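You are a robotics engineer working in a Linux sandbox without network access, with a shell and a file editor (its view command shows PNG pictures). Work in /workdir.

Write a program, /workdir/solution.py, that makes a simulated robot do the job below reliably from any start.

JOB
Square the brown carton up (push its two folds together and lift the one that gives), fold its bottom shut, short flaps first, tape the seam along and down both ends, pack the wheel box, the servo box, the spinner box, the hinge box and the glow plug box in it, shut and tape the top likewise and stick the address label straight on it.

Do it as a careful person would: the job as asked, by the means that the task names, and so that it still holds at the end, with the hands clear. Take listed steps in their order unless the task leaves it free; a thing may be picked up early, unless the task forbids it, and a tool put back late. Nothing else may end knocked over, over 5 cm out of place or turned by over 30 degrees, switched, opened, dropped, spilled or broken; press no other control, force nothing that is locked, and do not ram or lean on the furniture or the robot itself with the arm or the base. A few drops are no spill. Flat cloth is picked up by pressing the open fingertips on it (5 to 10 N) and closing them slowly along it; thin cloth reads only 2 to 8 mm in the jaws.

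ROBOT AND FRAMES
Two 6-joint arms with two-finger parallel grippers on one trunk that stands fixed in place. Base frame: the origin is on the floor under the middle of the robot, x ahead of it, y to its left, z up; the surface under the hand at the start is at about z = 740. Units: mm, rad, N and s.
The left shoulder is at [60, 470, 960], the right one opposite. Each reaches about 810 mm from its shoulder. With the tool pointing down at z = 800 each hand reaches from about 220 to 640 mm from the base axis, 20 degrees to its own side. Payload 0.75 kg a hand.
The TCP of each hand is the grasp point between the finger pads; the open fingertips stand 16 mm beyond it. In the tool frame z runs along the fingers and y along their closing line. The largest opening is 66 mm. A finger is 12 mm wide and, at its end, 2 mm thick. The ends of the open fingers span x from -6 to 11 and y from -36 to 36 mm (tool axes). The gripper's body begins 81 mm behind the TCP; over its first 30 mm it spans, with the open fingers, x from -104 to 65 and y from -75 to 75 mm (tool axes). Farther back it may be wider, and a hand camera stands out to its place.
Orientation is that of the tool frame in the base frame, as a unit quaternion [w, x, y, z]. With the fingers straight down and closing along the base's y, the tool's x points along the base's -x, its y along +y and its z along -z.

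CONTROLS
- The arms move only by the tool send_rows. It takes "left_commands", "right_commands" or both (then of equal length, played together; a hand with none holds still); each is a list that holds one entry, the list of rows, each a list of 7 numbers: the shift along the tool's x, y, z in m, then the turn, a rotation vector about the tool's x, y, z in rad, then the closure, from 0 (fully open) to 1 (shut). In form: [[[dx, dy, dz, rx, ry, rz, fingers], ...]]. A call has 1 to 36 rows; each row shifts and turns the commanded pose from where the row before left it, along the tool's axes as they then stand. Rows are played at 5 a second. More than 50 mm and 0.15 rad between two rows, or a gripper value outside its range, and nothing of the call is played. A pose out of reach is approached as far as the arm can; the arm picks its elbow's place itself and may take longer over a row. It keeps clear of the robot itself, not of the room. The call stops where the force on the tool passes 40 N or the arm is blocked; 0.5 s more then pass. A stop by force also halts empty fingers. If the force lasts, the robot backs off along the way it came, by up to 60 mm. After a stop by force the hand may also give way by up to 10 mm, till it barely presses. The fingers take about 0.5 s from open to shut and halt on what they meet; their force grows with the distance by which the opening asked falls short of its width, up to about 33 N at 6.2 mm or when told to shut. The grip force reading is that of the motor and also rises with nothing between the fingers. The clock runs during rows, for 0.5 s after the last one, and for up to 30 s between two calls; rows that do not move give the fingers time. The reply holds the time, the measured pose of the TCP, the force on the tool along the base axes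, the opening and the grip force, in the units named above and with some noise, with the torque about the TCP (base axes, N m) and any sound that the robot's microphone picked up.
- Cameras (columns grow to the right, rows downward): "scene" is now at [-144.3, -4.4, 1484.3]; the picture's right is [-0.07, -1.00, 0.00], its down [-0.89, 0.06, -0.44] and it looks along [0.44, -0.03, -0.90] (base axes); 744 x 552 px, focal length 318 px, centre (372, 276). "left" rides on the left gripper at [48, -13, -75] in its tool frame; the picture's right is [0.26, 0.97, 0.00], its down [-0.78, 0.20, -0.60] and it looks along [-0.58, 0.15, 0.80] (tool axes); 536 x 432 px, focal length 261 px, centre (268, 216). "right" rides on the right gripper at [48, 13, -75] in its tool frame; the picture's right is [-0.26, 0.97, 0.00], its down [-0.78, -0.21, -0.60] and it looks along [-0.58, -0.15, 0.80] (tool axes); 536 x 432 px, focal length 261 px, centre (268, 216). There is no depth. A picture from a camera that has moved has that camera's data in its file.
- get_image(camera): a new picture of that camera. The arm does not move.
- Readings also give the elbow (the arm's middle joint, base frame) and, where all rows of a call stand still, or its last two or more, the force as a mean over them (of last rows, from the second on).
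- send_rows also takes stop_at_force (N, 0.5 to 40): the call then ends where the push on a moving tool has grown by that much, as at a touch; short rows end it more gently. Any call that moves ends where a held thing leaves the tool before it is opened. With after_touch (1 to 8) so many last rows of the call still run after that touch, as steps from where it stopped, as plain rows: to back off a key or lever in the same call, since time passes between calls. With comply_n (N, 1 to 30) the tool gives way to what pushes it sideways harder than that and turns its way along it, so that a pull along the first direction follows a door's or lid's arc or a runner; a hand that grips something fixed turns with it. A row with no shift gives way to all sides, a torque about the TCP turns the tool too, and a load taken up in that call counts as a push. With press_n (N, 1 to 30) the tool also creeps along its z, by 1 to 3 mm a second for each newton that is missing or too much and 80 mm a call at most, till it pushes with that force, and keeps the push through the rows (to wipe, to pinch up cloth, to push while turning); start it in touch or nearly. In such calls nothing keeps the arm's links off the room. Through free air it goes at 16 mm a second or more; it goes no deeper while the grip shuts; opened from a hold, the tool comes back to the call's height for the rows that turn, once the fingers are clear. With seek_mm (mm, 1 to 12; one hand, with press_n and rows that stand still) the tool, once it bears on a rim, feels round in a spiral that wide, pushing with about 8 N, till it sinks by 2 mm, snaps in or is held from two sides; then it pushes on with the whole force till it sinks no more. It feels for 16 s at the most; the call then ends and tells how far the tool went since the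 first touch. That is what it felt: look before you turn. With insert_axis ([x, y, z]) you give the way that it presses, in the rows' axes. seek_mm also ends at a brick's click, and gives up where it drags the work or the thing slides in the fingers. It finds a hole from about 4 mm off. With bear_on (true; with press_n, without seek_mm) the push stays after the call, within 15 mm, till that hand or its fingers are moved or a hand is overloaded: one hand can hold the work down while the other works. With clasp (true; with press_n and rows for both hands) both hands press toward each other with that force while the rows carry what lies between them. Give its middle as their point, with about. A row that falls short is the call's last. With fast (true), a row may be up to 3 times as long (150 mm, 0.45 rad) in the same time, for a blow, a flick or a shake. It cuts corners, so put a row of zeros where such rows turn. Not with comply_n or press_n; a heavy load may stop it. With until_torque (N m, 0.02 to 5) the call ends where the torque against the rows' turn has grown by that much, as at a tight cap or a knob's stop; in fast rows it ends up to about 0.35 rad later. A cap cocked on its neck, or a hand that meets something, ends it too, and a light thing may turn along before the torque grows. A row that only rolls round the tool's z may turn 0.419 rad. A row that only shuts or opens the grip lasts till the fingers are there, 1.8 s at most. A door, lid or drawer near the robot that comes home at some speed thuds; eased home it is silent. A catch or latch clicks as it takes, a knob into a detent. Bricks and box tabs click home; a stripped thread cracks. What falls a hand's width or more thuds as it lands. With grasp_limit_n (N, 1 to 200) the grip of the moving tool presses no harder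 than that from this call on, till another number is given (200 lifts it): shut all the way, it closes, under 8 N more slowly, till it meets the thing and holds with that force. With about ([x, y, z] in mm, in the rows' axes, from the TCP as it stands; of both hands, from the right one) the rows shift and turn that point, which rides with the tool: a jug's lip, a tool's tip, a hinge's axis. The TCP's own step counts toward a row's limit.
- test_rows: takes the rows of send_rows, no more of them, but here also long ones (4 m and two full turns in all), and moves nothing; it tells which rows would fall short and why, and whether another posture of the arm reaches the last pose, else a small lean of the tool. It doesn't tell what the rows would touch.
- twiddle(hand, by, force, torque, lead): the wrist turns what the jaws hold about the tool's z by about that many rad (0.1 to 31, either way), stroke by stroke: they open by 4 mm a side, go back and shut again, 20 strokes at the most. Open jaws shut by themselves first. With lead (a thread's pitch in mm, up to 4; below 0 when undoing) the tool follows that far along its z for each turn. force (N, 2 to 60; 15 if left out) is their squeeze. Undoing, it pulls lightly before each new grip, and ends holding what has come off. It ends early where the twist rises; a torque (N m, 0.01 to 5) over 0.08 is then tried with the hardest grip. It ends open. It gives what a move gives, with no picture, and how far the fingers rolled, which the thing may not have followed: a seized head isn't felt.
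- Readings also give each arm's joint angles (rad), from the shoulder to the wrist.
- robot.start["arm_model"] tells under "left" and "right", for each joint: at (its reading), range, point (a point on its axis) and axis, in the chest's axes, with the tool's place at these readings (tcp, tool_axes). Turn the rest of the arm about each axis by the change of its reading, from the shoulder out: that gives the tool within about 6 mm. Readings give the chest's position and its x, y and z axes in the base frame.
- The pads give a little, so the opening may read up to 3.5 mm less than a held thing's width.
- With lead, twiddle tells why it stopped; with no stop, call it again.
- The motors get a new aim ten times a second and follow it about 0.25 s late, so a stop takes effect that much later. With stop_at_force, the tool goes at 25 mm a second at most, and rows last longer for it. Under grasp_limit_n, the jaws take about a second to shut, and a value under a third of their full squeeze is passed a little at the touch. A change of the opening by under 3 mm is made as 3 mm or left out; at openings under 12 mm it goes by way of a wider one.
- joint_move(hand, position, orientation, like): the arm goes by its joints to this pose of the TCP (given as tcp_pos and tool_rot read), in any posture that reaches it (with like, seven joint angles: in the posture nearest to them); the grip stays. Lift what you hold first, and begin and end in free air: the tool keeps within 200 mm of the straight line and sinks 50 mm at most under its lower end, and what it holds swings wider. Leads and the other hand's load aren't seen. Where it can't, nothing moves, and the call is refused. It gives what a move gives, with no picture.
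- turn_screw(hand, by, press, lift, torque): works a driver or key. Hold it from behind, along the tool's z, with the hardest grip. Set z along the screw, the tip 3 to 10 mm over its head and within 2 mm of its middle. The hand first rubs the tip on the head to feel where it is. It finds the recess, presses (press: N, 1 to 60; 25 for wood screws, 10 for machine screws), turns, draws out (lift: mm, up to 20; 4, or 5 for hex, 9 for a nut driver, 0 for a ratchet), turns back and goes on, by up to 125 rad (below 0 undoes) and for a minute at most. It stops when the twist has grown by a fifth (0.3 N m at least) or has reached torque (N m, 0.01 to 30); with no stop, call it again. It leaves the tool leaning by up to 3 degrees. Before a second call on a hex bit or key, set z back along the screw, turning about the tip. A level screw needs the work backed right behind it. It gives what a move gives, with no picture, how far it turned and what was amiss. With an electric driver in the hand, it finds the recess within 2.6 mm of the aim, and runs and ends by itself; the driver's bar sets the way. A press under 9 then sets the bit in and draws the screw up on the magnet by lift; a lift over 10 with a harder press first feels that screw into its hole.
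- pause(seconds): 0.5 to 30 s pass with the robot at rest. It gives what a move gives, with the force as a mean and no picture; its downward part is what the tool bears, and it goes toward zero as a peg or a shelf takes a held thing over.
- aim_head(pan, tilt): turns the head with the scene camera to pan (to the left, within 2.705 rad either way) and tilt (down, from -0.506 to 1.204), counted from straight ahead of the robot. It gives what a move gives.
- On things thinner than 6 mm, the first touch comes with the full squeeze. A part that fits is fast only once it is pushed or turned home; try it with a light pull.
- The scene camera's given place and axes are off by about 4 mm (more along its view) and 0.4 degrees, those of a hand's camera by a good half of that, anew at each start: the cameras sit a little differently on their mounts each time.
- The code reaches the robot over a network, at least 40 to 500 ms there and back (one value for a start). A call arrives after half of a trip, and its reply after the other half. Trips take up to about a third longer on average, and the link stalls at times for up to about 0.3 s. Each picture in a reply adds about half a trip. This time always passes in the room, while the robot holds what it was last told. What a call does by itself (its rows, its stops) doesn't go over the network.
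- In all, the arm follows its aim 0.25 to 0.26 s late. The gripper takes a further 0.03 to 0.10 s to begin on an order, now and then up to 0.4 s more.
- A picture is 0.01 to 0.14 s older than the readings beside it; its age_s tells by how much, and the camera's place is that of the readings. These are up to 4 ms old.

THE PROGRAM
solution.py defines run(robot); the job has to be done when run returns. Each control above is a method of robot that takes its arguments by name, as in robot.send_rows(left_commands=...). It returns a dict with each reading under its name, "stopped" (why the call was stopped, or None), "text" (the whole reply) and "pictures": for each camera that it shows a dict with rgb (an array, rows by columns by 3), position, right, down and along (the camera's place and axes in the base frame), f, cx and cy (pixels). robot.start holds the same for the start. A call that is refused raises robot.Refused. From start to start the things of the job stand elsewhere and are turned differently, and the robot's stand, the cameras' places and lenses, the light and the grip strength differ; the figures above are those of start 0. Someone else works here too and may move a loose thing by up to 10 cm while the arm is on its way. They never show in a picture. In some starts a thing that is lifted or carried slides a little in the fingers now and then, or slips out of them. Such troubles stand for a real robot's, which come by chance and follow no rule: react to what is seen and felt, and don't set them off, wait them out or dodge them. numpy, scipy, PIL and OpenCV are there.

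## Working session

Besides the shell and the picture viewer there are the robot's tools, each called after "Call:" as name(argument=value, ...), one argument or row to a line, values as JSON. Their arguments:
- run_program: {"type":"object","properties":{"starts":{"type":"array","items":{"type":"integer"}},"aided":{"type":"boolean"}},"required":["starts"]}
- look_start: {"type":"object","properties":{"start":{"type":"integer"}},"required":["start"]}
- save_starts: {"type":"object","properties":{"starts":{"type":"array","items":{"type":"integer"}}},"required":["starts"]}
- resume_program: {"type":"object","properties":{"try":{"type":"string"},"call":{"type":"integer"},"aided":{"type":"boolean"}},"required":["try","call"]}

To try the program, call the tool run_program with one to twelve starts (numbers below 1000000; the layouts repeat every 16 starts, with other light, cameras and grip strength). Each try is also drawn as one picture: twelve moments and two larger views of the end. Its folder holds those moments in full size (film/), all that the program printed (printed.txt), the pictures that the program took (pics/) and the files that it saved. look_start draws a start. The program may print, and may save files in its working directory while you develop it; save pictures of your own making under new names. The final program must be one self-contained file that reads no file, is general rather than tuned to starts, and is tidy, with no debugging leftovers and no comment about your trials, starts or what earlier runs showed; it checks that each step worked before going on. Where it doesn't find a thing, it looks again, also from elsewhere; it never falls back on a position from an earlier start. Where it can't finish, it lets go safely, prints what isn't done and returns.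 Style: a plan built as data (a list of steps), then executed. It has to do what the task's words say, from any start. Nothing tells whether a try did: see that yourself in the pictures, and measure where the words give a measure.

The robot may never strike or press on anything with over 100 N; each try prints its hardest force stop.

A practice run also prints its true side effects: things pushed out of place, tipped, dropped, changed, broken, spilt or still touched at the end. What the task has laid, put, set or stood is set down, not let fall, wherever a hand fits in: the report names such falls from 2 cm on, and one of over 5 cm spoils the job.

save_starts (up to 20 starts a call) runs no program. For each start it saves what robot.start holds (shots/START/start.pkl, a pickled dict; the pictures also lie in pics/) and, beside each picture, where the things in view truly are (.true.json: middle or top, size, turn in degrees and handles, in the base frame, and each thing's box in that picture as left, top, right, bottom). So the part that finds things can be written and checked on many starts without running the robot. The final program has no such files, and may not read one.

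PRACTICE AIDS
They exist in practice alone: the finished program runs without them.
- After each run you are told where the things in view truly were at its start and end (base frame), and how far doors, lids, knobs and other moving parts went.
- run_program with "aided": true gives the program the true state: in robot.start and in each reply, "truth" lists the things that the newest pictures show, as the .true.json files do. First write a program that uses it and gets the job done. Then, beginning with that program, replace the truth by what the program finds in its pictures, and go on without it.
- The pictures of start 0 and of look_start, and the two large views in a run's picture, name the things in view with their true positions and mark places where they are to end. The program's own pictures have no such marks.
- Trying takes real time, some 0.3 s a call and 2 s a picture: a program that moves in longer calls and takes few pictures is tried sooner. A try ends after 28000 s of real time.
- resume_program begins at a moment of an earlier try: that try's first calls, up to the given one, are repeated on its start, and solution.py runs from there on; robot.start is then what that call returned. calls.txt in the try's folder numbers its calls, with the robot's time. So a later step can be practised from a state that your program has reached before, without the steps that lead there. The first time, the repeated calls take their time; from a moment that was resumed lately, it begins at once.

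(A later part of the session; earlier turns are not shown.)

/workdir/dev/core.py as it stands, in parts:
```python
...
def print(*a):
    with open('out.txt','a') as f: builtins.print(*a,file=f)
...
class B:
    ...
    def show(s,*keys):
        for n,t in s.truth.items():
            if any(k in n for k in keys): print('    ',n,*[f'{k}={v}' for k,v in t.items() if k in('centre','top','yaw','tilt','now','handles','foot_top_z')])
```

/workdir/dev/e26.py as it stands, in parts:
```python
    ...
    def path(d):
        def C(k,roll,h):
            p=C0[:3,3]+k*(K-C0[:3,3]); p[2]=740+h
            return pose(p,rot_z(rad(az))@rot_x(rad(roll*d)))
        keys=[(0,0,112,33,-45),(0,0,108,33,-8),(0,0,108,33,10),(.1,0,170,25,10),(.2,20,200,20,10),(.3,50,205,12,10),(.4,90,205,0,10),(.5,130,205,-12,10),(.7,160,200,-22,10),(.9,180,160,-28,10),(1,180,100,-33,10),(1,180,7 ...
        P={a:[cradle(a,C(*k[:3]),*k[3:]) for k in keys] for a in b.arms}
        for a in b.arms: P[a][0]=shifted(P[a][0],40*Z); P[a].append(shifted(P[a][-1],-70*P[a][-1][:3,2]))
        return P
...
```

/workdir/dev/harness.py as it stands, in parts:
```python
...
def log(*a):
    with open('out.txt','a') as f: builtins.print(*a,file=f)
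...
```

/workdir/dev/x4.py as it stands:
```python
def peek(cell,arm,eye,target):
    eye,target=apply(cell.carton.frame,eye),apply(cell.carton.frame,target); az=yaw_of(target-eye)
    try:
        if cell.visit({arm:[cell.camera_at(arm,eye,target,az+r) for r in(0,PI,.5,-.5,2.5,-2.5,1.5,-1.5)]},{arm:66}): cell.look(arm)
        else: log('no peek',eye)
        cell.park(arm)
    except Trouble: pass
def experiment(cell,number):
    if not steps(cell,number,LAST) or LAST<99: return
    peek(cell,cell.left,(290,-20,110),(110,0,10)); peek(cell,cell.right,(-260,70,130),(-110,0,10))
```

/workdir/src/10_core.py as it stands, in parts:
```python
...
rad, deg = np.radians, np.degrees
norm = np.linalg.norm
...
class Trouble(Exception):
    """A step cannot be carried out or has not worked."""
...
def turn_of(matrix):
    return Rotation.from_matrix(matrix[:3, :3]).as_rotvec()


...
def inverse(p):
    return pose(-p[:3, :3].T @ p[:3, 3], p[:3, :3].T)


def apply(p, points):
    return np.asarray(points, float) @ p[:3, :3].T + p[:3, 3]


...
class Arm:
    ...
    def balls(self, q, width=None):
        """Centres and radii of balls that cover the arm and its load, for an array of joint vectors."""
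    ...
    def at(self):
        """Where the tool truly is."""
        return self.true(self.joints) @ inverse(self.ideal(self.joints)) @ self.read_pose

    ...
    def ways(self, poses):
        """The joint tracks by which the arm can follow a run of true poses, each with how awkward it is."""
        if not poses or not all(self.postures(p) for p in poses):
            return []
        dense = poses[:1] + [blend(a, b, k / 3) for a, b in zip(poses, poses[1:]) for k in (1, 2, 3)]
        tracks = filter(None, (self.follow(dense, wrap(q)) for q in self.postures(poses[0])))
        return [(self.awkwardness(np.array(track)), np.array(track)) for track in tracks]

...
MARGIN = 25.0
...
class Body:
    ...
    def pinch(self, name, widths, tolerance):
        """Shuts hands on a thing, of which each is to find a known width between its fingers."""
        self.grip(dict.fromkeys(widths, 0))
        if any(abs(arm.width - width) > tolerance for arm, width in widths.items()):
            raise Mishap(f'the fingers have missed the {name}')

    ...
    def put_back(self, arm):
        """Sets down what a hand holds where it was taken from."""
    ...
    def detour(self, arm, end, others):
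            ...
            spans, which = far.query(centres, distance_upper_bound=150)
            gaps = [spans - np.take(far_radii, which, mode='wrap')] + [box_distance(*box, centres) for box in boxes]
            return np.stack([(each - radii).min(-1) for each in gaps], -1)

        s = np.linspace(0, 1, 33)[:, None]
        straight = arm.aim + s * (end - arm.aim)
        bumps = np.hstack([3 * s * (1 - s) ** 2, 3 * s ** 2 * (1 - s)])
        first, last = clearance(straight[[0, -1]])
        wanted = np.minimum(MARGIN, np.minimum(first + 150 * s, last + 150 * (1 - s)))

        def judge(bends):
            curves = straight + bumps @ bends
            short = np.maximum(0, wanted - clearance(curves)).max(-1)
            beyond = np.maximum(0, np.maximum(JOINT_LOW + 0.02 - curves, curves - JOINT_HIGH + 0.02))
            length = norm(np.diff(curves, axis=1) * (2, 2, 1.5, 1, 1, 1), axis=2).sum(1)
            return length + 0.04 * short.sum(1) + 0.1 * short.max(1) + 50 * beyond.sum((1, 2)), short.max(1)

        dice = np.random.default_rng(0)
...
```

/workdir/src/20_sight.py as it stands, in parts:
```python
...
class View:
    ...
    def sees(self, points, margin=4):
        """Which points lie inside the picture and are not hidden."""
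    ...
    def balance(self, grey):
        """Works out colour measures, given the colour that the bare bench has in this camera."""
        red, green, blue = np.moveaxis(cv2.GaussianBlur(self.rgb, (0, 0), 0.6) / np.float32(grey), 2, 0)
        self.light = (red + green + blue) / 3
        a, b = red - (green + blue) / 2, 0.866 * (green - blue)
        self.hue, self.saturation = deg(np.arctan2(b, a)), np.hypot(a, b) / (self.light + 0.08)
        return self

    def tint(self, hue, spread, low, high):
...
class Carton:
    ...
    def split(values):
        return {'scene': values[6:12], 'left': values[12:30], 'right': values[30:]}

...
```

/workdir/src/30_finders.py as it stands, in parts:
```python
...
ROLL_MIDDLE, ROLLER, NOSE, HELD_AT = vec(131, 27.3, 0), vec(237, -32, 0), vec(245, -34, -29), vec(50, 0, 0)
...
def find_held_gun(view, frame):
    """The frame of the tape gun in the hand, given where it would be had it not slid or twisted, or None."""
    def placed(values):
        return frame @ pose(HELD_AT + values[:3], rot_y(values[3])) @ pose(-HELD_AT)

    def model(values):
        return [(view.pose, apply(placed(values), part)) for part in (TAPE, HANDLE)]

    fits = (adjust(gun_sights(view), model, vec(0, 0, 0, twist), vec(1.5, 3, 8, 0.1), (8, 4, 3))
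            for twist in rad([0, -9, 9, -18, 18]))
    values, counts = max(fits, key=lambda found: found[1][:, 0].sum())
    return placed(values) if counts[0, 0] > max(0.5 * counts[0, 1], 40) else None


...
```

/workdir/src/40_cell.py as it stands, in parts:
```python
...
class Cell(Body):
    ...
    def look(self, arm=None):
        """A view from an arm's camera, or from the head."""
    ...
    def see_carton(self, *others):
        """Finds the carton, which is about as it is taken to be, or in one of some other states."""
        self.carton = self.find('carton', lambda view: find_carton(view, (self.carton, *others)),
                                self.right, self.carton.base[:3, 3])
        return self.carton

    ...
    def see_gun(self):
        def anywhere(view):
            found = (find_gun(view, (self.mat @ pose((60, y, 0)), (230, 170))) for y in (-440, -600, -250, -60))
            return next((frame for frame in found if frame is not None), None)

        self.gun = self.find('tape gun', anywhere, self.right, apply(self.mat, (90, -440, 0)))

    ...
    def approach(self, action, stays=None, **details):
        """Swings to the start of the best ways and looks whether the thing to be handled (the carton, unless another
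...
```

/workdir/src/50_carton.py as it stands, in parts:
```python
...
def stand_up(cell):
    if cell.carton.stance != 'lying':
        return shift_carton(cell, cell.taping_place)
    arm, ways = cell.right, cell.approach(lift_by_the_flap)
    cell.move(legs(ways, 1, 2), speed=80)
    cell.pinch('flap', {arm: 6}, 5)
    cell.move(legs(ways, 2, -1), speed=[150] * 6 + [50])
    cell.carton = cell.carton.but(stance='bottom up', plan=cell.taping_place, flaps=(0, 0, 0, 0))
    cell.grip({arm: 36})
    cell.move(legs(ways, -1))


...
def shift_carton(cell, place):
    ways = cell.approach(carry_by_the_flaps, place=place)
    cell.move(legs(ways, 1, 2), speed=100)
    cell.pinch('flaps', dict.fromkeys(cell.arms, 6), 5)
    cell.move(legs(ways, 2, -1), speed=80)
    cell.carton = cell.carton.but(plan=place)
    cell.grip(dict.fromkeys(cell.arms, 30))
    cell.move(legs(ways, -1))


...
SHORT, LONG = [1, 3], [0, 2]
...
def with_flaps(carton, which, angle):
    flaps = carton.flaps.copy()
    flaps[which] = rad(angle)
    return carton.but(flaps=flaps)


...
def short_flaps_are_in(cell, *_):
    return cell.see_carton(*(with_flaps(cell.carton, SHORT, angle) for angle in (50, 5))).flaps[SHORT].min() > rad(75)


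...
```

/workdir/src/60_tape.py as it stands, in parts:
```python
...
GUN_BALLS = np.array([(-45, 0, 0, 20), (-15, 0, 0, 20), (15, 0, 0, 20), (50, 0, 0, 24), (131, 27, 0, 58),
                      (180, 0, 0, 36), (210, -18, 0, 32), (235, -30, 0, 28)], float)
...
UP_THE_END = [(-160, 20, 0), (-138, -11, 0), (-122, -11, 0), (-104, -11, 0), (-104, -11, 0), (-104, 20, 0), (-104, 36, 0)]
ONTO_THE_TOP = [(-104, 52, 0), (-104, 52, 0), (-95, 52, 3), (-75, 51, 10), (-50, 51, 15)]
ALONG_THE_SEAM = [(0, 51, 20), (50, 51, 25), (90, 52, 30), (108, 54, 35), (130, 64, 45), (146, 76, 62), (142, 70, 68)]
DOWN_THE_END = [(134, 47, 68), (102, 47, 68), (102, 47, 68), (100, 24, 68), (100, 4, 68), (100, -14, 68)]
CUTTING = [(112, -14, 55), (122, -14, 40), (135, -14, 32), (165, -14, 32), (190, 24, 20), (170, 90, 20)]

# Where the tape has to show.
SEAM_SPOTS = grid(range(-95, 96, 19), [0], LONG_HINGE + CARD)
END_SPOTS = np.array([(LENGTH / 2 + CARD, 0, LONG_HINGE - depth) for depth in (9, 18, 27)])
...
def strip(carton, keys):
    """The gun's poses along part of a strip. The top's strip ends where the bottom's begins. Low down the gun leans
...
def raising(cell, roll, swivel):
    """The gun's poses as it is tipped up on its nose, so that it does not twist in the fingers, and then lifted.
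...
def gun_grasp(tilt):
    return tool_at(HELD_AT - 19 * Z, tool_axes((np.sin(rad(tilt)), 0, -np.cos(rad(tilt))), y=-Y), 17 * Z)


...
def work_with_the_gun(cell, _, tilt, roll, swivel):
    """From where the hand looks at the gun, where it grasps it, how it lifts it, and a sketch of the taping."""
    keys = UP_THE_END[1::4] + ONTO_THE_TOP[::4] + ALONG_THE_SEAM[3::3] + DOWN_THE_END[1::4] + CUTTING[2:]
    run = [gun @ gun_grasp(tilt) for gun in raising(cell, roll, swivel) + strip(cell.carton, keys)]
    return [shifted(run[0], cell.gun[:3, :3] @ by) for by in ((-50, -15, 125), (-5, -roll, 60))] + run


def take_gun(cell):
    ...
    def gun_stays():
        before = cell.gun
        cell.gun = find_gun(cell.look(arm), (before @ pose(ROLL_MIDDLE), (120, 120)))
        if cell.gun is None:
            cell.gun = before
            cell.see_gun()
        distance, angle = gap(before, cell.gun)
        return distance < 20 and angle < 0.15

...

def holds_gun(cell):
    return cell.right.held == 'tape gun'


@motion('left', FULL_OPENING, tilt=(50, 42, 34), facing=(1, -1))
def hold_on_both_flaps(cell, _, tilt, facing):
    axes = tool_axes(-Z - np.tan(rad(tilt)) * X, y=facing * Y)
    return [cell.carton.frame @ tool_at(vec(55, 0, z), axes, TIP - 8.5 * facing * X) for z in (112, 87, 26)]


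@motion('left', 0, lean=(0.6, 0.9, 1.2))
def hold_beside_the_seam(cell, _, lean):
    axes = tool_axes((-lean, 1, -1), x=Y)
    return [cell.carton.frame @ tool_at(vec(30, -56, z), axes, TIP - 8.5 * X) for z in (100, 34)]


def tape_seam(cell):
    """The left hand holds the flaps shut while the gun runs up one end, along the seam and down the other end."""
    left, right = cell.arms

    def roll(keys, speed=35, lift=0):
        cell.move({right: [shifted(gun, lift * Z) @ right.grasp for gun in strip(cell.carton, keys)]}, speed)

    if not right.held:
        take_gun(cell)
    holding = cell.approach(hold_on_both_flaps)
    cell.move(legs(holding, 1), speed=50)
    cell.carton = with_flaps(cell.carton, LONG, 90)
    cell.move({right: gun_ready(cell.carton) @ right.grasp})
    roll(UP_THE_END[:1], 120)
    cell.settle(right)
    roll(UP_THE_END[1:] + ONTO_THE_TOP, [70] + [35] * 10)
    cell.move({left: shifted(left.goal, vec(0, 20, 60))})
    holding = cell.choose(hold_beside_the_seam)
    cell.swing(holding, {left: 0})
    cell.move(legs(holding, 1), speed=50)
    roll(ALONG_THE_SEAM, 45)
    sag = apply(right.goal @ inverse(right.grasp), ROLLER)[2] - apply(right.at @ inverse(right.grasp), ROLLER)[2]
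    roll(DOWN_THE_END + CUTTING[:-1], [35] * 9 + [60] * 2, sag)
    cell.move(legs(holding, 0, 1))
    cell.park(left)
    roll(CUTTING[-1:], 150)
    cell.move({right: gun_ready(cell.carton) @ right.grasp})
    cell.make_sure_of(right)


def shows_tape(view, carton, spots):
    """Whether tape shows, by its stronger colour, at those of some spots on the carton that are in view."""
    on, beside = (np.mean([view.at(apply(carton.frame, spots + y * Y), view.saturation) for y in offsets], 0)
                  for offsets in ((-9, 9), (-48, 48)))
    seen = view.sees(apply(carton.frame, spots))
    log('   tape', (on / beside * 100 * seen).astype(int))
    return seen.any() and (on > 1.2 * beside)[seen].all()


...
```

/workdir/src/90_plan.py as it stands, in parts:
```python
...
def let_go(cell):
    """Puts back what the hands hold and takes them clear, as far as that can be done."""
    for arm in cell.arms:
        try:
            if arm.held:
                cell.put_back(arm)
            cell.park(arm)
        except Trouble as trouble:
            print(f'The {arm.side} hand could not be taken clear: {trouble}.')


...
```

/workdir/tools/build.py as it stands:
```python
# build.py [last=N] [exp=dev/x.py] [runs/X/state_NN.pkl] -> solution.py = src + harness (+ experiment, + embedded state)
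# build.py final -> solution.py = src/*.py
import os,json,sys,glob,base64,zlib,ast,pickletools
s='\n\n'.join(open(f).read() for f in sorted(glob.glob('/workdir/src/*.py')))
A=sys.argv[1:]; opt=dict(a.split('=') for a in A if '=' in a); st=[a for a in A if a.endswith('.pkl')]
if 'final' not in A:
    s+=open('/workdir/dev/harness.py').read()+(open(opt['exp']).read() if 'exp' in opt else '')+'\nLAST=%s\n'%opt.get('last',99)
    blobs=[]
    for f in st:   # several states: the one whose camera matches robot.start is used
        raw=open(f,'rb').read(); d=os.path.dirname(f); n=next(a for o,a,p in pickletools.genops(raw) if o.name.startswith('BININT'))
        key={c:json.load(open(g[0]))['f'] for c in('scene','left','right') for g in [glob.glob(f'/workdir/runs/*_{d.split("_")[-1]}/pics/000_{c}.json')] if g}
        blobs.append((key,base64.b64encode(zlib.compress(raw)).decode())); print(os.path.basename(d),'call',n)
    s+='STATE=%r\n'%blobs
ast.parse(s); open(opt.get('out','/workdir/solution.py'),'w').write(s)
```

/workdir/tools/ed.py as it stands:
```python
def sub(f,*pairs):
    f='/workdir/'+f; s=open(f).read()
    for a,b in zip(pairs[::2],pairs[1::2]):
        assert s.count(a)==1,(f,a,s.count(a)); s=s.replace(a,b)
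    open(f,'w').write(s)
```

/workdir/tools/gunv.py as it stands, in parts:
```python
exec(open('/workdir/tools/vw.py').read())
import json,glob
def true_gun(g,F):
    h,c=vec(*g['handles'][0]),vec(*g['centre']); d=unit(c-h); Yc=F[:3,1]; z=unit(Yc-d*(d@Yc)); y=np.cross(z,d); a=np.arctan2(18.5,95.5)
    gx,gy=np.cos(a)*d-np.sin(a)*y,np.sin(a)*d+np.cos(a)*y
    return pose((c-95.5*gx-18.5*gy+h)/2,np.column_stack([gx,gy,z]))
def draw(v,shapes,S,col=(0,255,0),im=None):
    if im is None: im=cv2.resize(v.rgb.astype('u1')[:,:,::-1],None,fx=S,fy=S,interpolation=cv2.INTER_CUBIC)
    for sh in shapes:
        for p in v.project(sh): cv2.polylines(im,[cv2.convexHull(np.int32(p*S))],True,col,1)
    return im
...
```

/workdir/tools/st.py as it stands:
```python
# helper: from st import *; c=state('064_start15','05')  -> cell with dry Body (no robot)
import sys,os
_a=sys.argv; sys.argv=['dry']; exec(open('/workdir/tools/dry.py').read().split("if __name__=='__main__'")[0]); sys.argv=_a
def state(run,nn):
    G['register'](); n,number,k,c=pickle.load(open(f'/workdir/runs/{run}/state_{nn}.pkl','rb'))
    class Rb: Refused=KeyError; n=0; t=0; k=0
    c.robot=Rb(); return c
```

```bash
cd /workdir && cat dev/harness.py; cat tools/gunin.py; cat tools/vw.py; cat tools/dry.py | head -120; cat tools/dryall
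```

```text
# ================= development harness =================
import pickle, builtins, base64, traceback, zlib, time, sys, types
np.set_printoptions(precision=1, suppress=True, linewidth=200)
def log(*a):
    with open('out.txt','a') as f: builtins.print(*a,file=f)
def register():
    m=sys.modules.setdefault('sol',types.ModuleType('sol'))
    for k,v in list(globals().items()):
        if isinstance(v,type) and v.__module__ in('<run_path>','__main__','sol'): v.__module__='sol'; setattr(m,k,v)
class Spy:
    def __init__(s,robot): s.r=robot; s.start=robot.start; s.Refused=robot.Refused; s.n=0; s.truth={}; s.k=0; s.t=0; s.step=''; s.last=robot.start
    def __getattr__(s,name):
        f=getattr(s.r,name)
        def g(**kw):
            r=f(**kw)
            if name!='test_rows': s.n+=1
            if 't' in r: s.t=r['t']; s.last=r
            if name=='get_image': s.truth={t['name']:t for t in r.get('truth',[])}; s.pic=r['pictures'][kw['camera']]
            extra=[l for l in r['text'].split('\n') if not l.startswith(('t:','left_','right_','left joints','right joints','chest','head','stops so','taken'))]
            if extra and name!='test_rows': log('     TEXT',s.n,[e[:200] for e in extra])
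            return r
        return g
VERB=[1]
_play=Body.play
def _p(self,tracks,widths=None):
    goals={a:a.true(t[-1]) for a,t in tracks.items()}
    try: _play(self,tracks,widths)
    finally:
      if VERB[0]: log(f'    m {self.robot.n:3d} {self.robot.t:4.0f}s',*[f"{a.side[0]}{g[:3,3].round().astype(int)} e{a.at[:3,3]-g[:3,3]} {deg(gap(a.at,g)[1]):.1f} F{vec(*self.robot.last[a.side+'_ft_force']).round().astype(int)} w{a.width}" for a,g in goals.items()])
Body.play=_p
_choose=Body.choose
def _c(self,action,**details):
    ways=_choose(self,action,**details); width,obstacles,make=action.width,self.obstacles(*action.touched),action.make
    for a,w in ways.items():
        g=self.gaps(a,w.track,width,obstacles,ways[self.other(a)].track if len(ways)>1 else [self.other(a).aim])
        log('   way',make.__name__,a.side[0],{k:(plan_of(v).round() if np.ndim(v)==2 else v) for k,v in w.option.items()},'cost %.1f'%w.cost,'slack %.2f q5 %.2f q3 %.2f'%(a.slack(w.track),np.abs(w.track[:,4]).min(),w.track[:,2].min()),{k:round(v) for k,v in g.items() if v<12 and k!='bench'})
    return ways
Body.choose=_c
def truth_line(T):
    s=' '.join(''.join(w[0] for w in n.split()[2:])+'='+str(int(t['now'])) for n,t in sorted(T.items()) if 'now' in t and 'brown' in n)
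    for n in('brown carton','brown carton inside'):
        if n in T: s+=f" {n[-3:]}{T[n].get('centre') or T[n].get('top')} {T[n]['yaw']} {T[n].get('tilt')}"
    return s
_look=Cell.look
def _l(self,arm=None):
    v=_look(self,arm); r=self.robot; r.k+=1; p=r.pic; cam=arm.side if arm else 'scene'
    if hasattr(r,'r') and r.step!='survey the bench' or not arm:
        f=f'v{r.k:03d}{cam[0]}'; cv2.imwrite(f+'.png',p['rgb'][:,:,::-1],[cv2.IMWRITE_PNG_COMPRESSION,1])
        pickle.dump(dict(pose=v.pose,f=p['f'],cx=p['cx'],cy=p['cy'],balls=v.balls,screens=v.screens,grey=self.greys.get(cam),truth=r.truth,step=r.step,call=r.n,mat=self.mat,at=[a.at for a in self.arms],grasp=[a.grasp for a in self.arms],
            carton=self.carton and (self.carton.stance,self.carton.plan,self.carton.corner,self.carton.flaps)),open(f+'.pkl','wb'))
        log('    look',f,r.n,truth_line(r.truth) if not arm else '')
    return v
Cell.look=_l
_see=Cell.see_carton
def _s(self,*o):
    c=_see(self,*o); log('   carton',c.stance,c.plan[:2].round(),'az %.0f corner %.0f'%(deg(c.plan[2]),deg(c.corner)),deg(c.flaps).round(),'sup %.2f'%c.support); return c
Cell.see_carton=_s
_init=Trouble.__init__
def _t(self,*a): log('  TROUBLE',*a); _init(self,*a)
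Trouble.__init__=_t
def save(cell,name,number=0):
    r=cell.robot; cell.robot=None; register()
    d=cell.doubtful; cell.doubtful=None if d is None else d.astype('u1')
    pickle.dump((r.n,number,r.k,cell),open(f'state_{name}.pkl','wb')); cell.robot=r; cell.doubtful=d
def begin(robot):
    if not STATE: return Cell(robot),0
    register(); S=robot.start; states=[pickle.loads(zlib.decompress(base64.b64decode(e[1]))) for e in STATE]
    def off(i):
        if 'right_tcp_pos' in S: return sum(norm(a.read_pose[:3,3]-S[a.side+'_tcp_pos']) for a in states[i][3].arms)
        return sum(abs(STATE[i][0].get(c,0)-p['f']) for c,p in (S.get('pictures') or {}).items())
    robot.n,number,robot.k,cell=states[min(range(len(states)),key=off)]; cell.robot=robot
    if cell.doubtful is not None: cell.doubtful=np.float32(cell.doubtful)
    for k,v in dict(trail=[],attempt=0,label_on_top=None,gun_place=cell.gun).items(): cell.__dict__.setdefault(k,v)
    for a in cell.arms:
        if not hasattr(a,'grasp'): a.hold(None)
        a.__dict__.setdefault('force',np.zeros(3))
    return cell,number
def steps(cell,first,last=99):
    for number,step in list(enumerate(PLAN))[first:last]:
        r=cell.robot; r.step=step.name; log(f'== {number} {step.name} (call {r.n}, {r.t:.0f}s, cpu {time.process_time():.0f})')
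        def check(*a,step=step):
            ok=step.check(*a)
            if not ok: log('  CHECK FAILED',step.name)
            return ok
        amiss=carry_out(cell,step._replace(check=check))
        if amiss: log('GAVE UP',step.name,amiss); let_go(cell)
        if amiss and step.needed: return False
        save(cell,f'{number+1:02d}',number+1)
    log('END',cell.robot.n,'%.0fs'%cell.robot.t); return True
def experiment(cell,number): steps(cell,number,LAST)
def run(robot):
    try: experiment(*begin(Spy(robot)))
    except Exception: log(traceback.format_exc())
# gunin.py RUN START : true gun centre in the believed gun frame for each picture
import sys,glob,pickle,numpy as np
exec(open('/workdir/src/10_core.py').read())
np.set_printoptions(precision=1,suppress=True,linewidth=200)
for f in sorted(glob.glob('/workdir/runs/%03d_start%s/v*.pkl'%(int(sys.argv[1]),sys.argv[2]))):
    d=pickle.load(open(f,'rb')); t=d['truth'].get('blue tape gun')
    if t and ('tape' in d['step'] or len(sys.argv)>3):
        G=d['at'][1]@inverse(d['grasp'][1]); print(f[-9:-4],d['step'][:22],apply(inverse(G),t['centre']),{k:v for k,v in t.items() if k not in('name','box','size','handles')})
# helper: view(run,'v061l') -> (View, dict) from harness files
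exec(open('/workdir/tools/st.py').read())
def view(run,name):
    d=pickle.load(open(f'/workdir/runs/{run}/{name}.pkl','rb')); p=d['pose']
    v=View(dict(rgb=cv2.imread(f'/workdir/runs/{run}/{name}.png')[:,:,::-1],f=d['f'],cx=d['cx'],cy=d['cy'],position=p[:3,3],right=p[:3,0],down=p[:3,1],along=p[:3,2]),None,d['balls'],d['screens'])
    v.balance(d['grey']); v.arm=name[-1]!='s' or None
    if d['carton']: d['C']=Carton(*d['carton'])
    return v,d
# dry.py [layouts...]: kinematic dry run of the plan with perfect perception; prints chosen ways and troubles
import sys,os,pickle,subprocess,time
sys.path.insert(0,'/workdir/tools'); from surv import load,MATS,START
subprocess.run(['python3','/workdir/tools/build.py','out=/tmp/dry_%d.py'%os.getpid()]); os.chdir('/tmp')
G={'__name__':'sol'}; exec(open('/tmp/dry_%d.py'%os.getpid()).read(),G); globals().update({k:v for k,v in G.items() if k not in('load','__name__')})
LOG=[]; G['log']=lambda *a:LOG.append(' '.join(map(str,a))); G['save']=lambda *a:None
def put(a,q): a.aim=a.joints=np.array(q); a.read_pose=a.ideal(q)
def play(self,tracks,widths=None):
    n=max(len(t) for t in tracks.values()); self.robot.t+=n*.2+.8
    for a,t in tracks.items():
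        t=np.array(t); j=np.abs(np.diff(t,axis=0,prepend=[a.aim])).max()
        if j>.9: LOG.append(f'   JUMP {a.side} {j:.2f}')
        put(a,t[-1]); w=(widths or {}).get(a)
        if w is not None:
            a.width=min(66,float(np.ravel(w)[-1]))
            if a.width==0 and n==4:
                tip=apply(a.goal,TIP); a.width=2.5
                for k,(f,lie) in self.boxes.items():
                    if norm(tip-f[:3,3])<45: a.width=lie[int(abs(a.goal[:3,1]@f[:3,1])>.7)]-2
                if norm(tip-apply(self.gun,HELD_AT))<30: a.width=21.6
def call(self,c,**k):
    self.robot.t+=k.get('seconds',0)
def byj(self,a,q): put(a,q); LOG.append('   joint_move '+a.side); self.robot.t+=2
Body.play=play; Body.call=call; Body.go_by_joints=byj; Body.settle=lambda *a,**k:None
Cell.look=lambda s,a=None:None; Cell.see_carton=lambda s,*a:s.carton; Cell.carton_stays=lambda s:True
Cell.see_box=Cell.see_gun=Cell.see_label=lambda *a:None; Cell.box_in=lambda s,v,n,r:s.boxes[n]
G["shows_tape"]=lambda *a,**k:True; G["find_gun"]=G["find_label"]=lambda *a:None
_ch=Body.choose
def why(self,action,**det):
    try: return _ch(self,action,**det)
    except Trouble:
        make,sides,width,touched,shared,options=action; arms=[getattr(self,k) for k in sides]; obstacles=self.obstacles(*touched)
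        for _,common in shared[:2]:
          for a in arms:
            for _,o in options[:int(os.environ.get('N',6))]:
                run=make(self,a,**o,**common,**det); W=a.ways(run)
                if not run: continue
                if W: LOG.append(f'  why {a.side[0]} {o} '+' | '.join('awk %.0f '%w+str({k:round(v) for k,v in self.gaps(a,t,width,obstacles,[self.other(a).aim] if len(arms)==1 else ()).items() if v<0}) for w,t in W)); continue
                bad=[i for i,p in enumerate(run) if not a.postures(p)]
                if bad: LOG.append(f'  why {a.side[0]} {o} out of reach at {bad}'); continue
                out=[]
                for q in a.postures(run[0]):
                    q=wrap(q); dense=run[:1]+[blend(x,y,k/3) for x,y in zip(run,run[1:]) for k in(1,2,3)]
                    for i,p in enumerate(dense):
                        q=min([q+wrap(k-q) for k in a.postures(p)] or [q*9],key=lambda k:np.abs(k-q).sum())
                        if a.slack(q)<.02: out.append(f'limit at {i/3:.1f} {q.round(2).tolist()}'); break
                LOG.append(f'  why {a.side[0]} {o} {out}')
        raise
Body.choose=why
def layout(n):
    from lay import things
    try: T=load(n)[2]
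    except Exception: T={**load({7:2,11:2,13:2}[n])[2],**things(n)}
    S=START(n)
    class Rb: start=S; Refused=KeyError; n=0; t=0; k=0
    c=Cell(Rb()); c.mat=on_bench(*MATS[n],0); t=things(n)['brown carton']
    c.carton=Carton('lying',(*(vec(*t['centre'])+75*heading(rad(t['yaw'])))[:2],rad(t['yaw']+90)),FLAT)
    for k in BOXES: c.boxes[k]=on_bench(*things(n)[k]['centre'][:2],rad(things(n)[k]['yaw'])),BOXES[k][0]
    t=T.get('blue tape gun',{}); c.gun=pose(t['handles'][0],rot_z(rad(t['yaw']))) if 'handles' in t and n not in(7,11,13) else pose(vec(*MATS[n],0)+(-53,-458,769),rot_z(rad(5)))
    c.gun_place=c.gun; t=T['address label']; c.label=pose(t['centre'],rot_z(rad(t['yaw']+90))); c.park(); return c
if __name__=='__main__':
  first,last=eval(os.environ.get('STEPS','2,99')); LIM=float(os.environ.get('LIM',9))
  for n in map(int,sys.argv[1:]) if sys.argv[1:] else range(16):
    c=layout(n); t0=time.process_time(); print(f'##### {n} mat',MATS[n],'gun',plan_of(c.gun).round(1)); 
    for k,s in list(enumerate(PLAN))[first:last]:
        LOG.clear(); t1=time.process_time(); ok=True
        try:
            s.act(c,*s.details)
            if s.act is mend_tape and not s.check(c): print('no peek')
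        except Trouble: ok=False
        for l in LOG:
            if not l.startswith('   way') or float(l.split('cost ')[1].split()[0])>LIM: print(k,l.replace("'","").replace('array',''))
        if not ok: break
    print('   sim %.0fs cpu %.0fs'%(c.robot.t,time.process_time()-t0))
#!/bin/bash
cd /workdir/tools; (python3 dry.py 0 1 2 3 4 5 6 7 > /tmp/a.txt 2>&1 &  python3 dry.py 8 9 10 11 12 13 14 15 > /tmp/b.txt 2>&1; wait); cat /tmp/a.txt /tmp/b.txt | grep -v 'joint_move\|deepest\|work_with_the_gun' | sed 's/  */ /g; s/, name: .*} cost/} cost/' | cut -c1-190
```

```bash
cd /workdir
cat tools/ed.py; python3 - <<'E'
exec(open('/workdir/tools/ed.py').read())
sub('src/30_finders.py',"max(0.5 * counts[0, 1], 40)","max(0.3 * counts[0, 1], 40)")
sub('src/20_sight.py',"""        self.hue, self.saturation = deg(np.arctan2(b, a)), np.hypot(a, b) / (self.light + 0.08)
""","""        self.hue, self.saturation = deg(np.arctan2(b, a)), np.hypot(a, b) / (self.light + 0.08)
        self.redness = cv2.blur(red - green, (3, 3)) / (cv2.blur(red + green, (3, 3)) + 0.01)
""")
sub('src/10_core.py',"""        wanted = np.minimum(MARGIN, np.minimum(first + 150 * s, last + 150 * (1 - s)))
""","""        rise = min(150, 0.5 * norm(arm.balls(end)[0] - arm.balls(arm.aim)[0], axis=1).mean())
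        wanted = np.minimum(MARGIN, np.minimum(first + rise * s, last + rise * (1 - s)))
""")
sub('src/50_carton.py',"cell.pinch('flap', {arm: 6}, 5)","cell.pinch('flap', {arm: 7.5}, 6.5)",
"dict.fromkeys(cell.arms, 6), 5)","dict.fromkeys(cell.arms, 7.5), 6.5)",
"""    return cell.see_carton(*(with_flaps(cell.carton, SHORT, angle) for angle in (50, 5))).flaps[SHORT].min() > rad(75)
""","""    missed = (with_flaps(cell.carton, which, 5) for which in (SHORT[:1], SHORT[1:], SHORT))
    return cell.see_carton(*missed).flaps[SHORT].min() > rad(55)
""")
sub('src/60_tape.py',
"""ONTO_THE_TOP = [(-104, 52, 0), (-104, 52, 0), (-95, 52, 3), (-75, 51, 10), (-50, 51, 15)]
""","""ONTO_THE_TOP = [(-104, 62, 0), (-104, 76, 0), (-104, 76, 0), (-100, 51, 0), (-90, 51, 5), (-75, 51, 10), (-50, 51, 15)]
""",
"""(165, -14, 32), (190, 24, 20), (170, 90, 20)]
""","""(165, -14, 32), (190, 24, 20)]
RETURNING = [(170, 135, 20), (-160, 135, 0)]
""",
"""    keys = UP_THE_END[1::4] + ONTO_THE_TOP[::4] + ALONG_THE_SEAM[3::3] + DOWN_THE_END[1::4] + CUTTING[2:]
    run = [gun @ gun_grasp(tilt) for gun in raising(cell, roll, swivel) + strip(cell.carton, keys)]
""","""    run = [gun @ gun_grasp(tilt) for gun in raising(cell, roll, swivel) + strip(cell.carton, SKETCH)]
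""",
"""
# Where the tape has to show.""","""SKETCH = UP_THE_END[1::4] + ONTO_THE_TOP[1::5] + ALONG_THE_SEAM[3::3] + DOWN_THE_END[1::4] + CUTTING[2:] + RETURNING

# Where the tape has to show.""",
"""    cell.see_gun()
    way = cell.approach(work_with_the_gun""","""    if arm.held:
        cell.put_back(arm)
    cell.see_gun()
    way = cell.approach(work_with_the_gun""",
'''def holds_gun(cell):
    return cell.right.held == 'tape gun'
''','''def holds_gun(cell):
    """Whether the head sees the gun in the hand, sitting so that it can be worked; notes how it sits there."""
    arm = cell.right
    if not arm.held:
        return False
    view = cell.look()
    view.balls, view.doubtful = [part[:-len(GUN_BALLS)] for part in view.balls], np.zeros_like(view.doubtful)
    gun = find_held_gun(view, arm.at @ inverse(arm.grasp))
    log('   gun', gun is not None and (apply(arm.grasp @ inverse(arm.at) @ gun, ROLLER) - ROLLER, deg(turn_of(arm.grasp @ inverse(arm.at) @ gun))))
    if gun is None:
        return False
    grasp = inverse(gun) @ arm.at
    way_back = [p @ inverse(arm.grasp) @ grasp for p in arm.way_back]
    arm.grasp, arm.way_back = grasp, way_back if arm.ways(way_back) else arm.way_back
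    return bool(arm.ways([gun @ grasp for gun in strip(cell.carton, SKETCH)]))
''',
"""    if not right.held:
        take_gun(cell)
    holding""","""    if cell.attempt and not holds_gun(cell):
        take_gun(cell)
        if not holds_gun(cell):
            raise Trouble('the tape gun does not sit well in the hand')
    holding""",
"""    roll(UP_THE_END[1:] + ONTO_THE_TOP, [70] + [35] * 10)""","""    roll(UP_THE_END[1:] + ONTO_THE_TOP, [70] + [35] * 12)""",
"""    roll(DOWN_THE_END + CUTTING[:-1], [35] * 9 + [60] * 2, sag)""","""    roll(DOWN_THE_END + CUTTING, [35] * 9 + [60] * 2, sag)""",
"""    roll(CUTTING[-1:], 150)""","""    roll(RETURNING, 150)""",
'''    """Whether tape shows, by its stronger colour, at those of some spots on the carton that are in view."""
    on, beside = (np.mean([view.at(apply(carton.frame, spots + y * Y), view.saturation) for y in offsets], 0)
                  for offsets in ((-9, 9), (-48, 48)))''','''    """Whether tape shows, by its redder colour, at those of some spots on the carton that are in view."""
    on, beside = (np.mean([view.at(apply(carton.frame, spots + y * Y), view.redness) for y in offsets], 0)
                  for offsets in ((-12, -7, 7, 12), (-54, -44, 44, 54)))''',
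"(on > 1.2 * beside)","(on > 1.25 * beside)")
E
cat > /tmp/t1.py <<'E'
exec(open('/workdir/tools/gunv.py').read())
import os,re
for run in sorted(glob.glob('/workdir/runs/070_start*')+glob.glob('/workdir/runs/064_start*')+glob.glob('/workdir/runs/059_start*')):
    r=os.path.basename(run); L=open(run+'/out.txt').read().split('\n'); last=None
    for l in L:
        if l.startswith('    look'): last=l.split()[1]
        if l.startswith('   tape') and last:
            try: v,d=view(r,last)
            except Exception as e: continue
            spots=np.vstack([SEAM_SPOTS,END_SPOTS]) if last[-1]=='s' else END_SPOTS*(-1,1,1)
            C=d['C']
            on, beside = (np.mean([v.at(apply(C.frame, spots + y * Y), v.redness) for y in offsets], 0) for offsets in ((-12, -7, 7, 12), (-54, -44, 44, 54)))
            print(r,last,(on/beside*100*v.sees(apply(C.frame,spots))).astype(int), 'b %.3f'%np.median(beside))
E
cat tools/st.py; python3 /tmp/t1.py
```

```text
def sub(f,*pairs):
    f='/workdir/'+f; s=open(f).read()
    for a,b in zip(pairs[::2],pairs[1::2]):
        assert s.count(a)==1,(f,a,s.count(a)); s=s.replace(a,b)
    open(f,'w').write(s)
# helper: from st import *; c=state('064_start15','05')  -> cell with dry Body (no robot)
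import sys,os
_a=sys.argv; sys.argv=['dry']; exec(open('/workdir/tools/dry.py').read().split("if __name__=='__main__'")[0]); sys.argv=_a
def state(run,nn):
    G['register'](); n,number,k,c=pickle.load(open(f'/workdir/runs/{run}/state_{nn}.pkl','rb'))
    class Rb: Refused=KeyError; n=0; t=0; k=0
    c.robot=Rb(); return c
070_start19 v037s [ 84  82  83  90  84  80  82  81  83  85  90 160 112 104] b 0.115
070_start19 v040s [-230    0    0    0   68   91   88   97   91    0    0    0  115  120] b 0.097
070_start19 v043s [-221    0    0    0   73   89   91  100   95   98    0    0  114  112] b 0.101
070_start20 v040s [ 85  94 129 175   0   0   0   0   0   0   0   0   0 145] b 0.060
070_start20 v043s [ 93  80  79  74  75  85  93  89  77  73  81 186 122 102] b 0.118
070_start20 v046s [ 98  88  85  80  76  83  82  83  76  96 133 208 174 132] b 0.116
070_start21 v037s [217 217 218 214 211 213 213 214 213 215 213 196 190 188] b 0.101
070_start21 v039r [146 151 163] b 0.139
070_start21 v069s [215 215 214 216 213 215 218 216 216 216 215 193 194 191] b 0.101
070_start21 v071r [155 154 153] b 0.133
070_start22 v039s [100 104 106 103 120 128 100 105 101 104 102  99  98 101] b 0.104
070_start23 v035s [222 219 215 213 212 212 215 213 215 214 215 203 196 196] b 0.099
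070_start23 v037r [146 140 136] b 0.131
070_start23 v041r [138 138 139] b 0.131
070_start23 v045r [138 141 132] b 0.140
070_start28 v037s [ 81  86  78  76  63  61  69  85  79  79  86 107 109 107] b 0.123
070_start28 v040s [  0   0  97  96  94  93  95  95 100 112  89 160 164 144] b 0.107
070_start28 v043s [  0  81  80  75  57  75 109 135  95 157 218 135 109  97] b 0.101
070_start30 v038s [ 89  80  82  90 101  84  97  87  86  86  81 105 120 118] b 0.109
070_start30 v041s [ 90  75  74  93   0   0   0   0 131   0 181 132 105  93] b 0.085
070_start30 v044s [ 92  87  85  66  84   0   0 142 110 149 222 168  97  84] b 0.088
```

```bash
cd /workdir && sed -i 's/(on > 1.25 \* beside)/(on > 1.2 * beside)/' src/60_tape.py && tools/dryall
```

```text
##### 0 mat (365, -185) gun [ 312. -686. 0.2]
 sim 611s cpu 19s
##### 1 mat (415, -85) gun [ 375. -579. 0.2]
 sim 576s cpu 15s
##### 2 mat (415, -85) gun [ 362. -543. 0.1]
 sim 580s cpu 16s
##### 3 mat (465, -35) gun [ 412. -493. 0.1]
 sim 576s cpu 15s
##### 4 mat (465, -135) gun [ 471. -616. 0.1]
 sim 637s cpu 25s
##### 5 mat (415, -135) gun [ 351. -636. 0.1]
 sim 586s cpu 15s
##### 6 mat (465, -185) gun [ 447. -647. -0.2]
16 way carrying_aside l {quarter: 0, pitch: 40, skew: 18, roll: -14, spot: ([538., 233., 2.])} cost 11.9 slack 0.12 q5 0.54 q3 0.89 {}
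 sim 625s cpu 16s
##### 7 mat (415, -35) gun [ 362. -493. 0.1]
 sim 561s cpu 14s
##### 8 mat (415, -35) gun [ 413. -532. 0.1]
 sim 606s cpu 28s
##### 9 mat (415, -35) gun [ 384. -546. 0.2]
17 way grasp_of_a_box l {quarter: 2} cost 9.3 slack 0.42 q5 0.71 q3 1.37 {wall: -4}
 sim 576s cpu 16s
##### 10 mat (515, -135) gun [ 473. -575. -0.]
2 way push_on_the_folds r {facing: 1, skew: -15, offset: -34} cost 9.6 slack 0.52 q5 0.73 q3 1.84 {label: -2}
3 way push_on_the_folds r {facing: 1, skew: -15, offset: -34} cost 9.6 slack 0.52 q5 0.73 q3 1.84 {label: -2}
15 way grasp_of_a_box l {quarter: 0} cost 9.4 slack 0.31 q5 1.24 q3 0.97 {carton: -10}
25 way work_with_the_label r {side: 1, facing: 1, tilt: 28, swerve: -15} cost 9.4 slack 0.19 q5 0.39 q3 1.18 {}
 sim 626s cpu 17s
##### 11 mat (415, -85) gun [ 362. -543. 0.1]
 sim 589s cpu 15s
##### 12 mat (515, -85) gun [ 466. -527. 0.]
16 way carrying_aside l {quarter: 0, pitch: 30, skew: -18, roll: 14, spot: ([588., 377., -2.])} cost 9.9 slack 0.12 q5 0.78 q3 0.82 {}
25 way work_with_the_label r {side: 1, facing: 1, tilt: 28, swerve: -15} cost 10.0 slack 0.19 q5 0.32 q3 1.18 {}
 sim 629s cpu 14s
##### 13 mat (415, -85) gun [ 362. -543. 0.1]
 sim 574s cpu 15s
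##### 14 mat (515, -35) gun [ 468. -486. 0.1]
25 way work_with_the_label r {side: 1, facing: 1, tilt: 28, swerve: -15} cost 10.2 slack 0.19 q5 0.32 q3 1.18 {}
 sim 585s cpu 14s
##### 15 mat (465, 15) gun [ 412. -443. 0.1]
 sim 555s cpu 14s
```

```bash
cd /workdir && python3 tools/build.py exp=dev/x4.py
```

```text
(no output)
```

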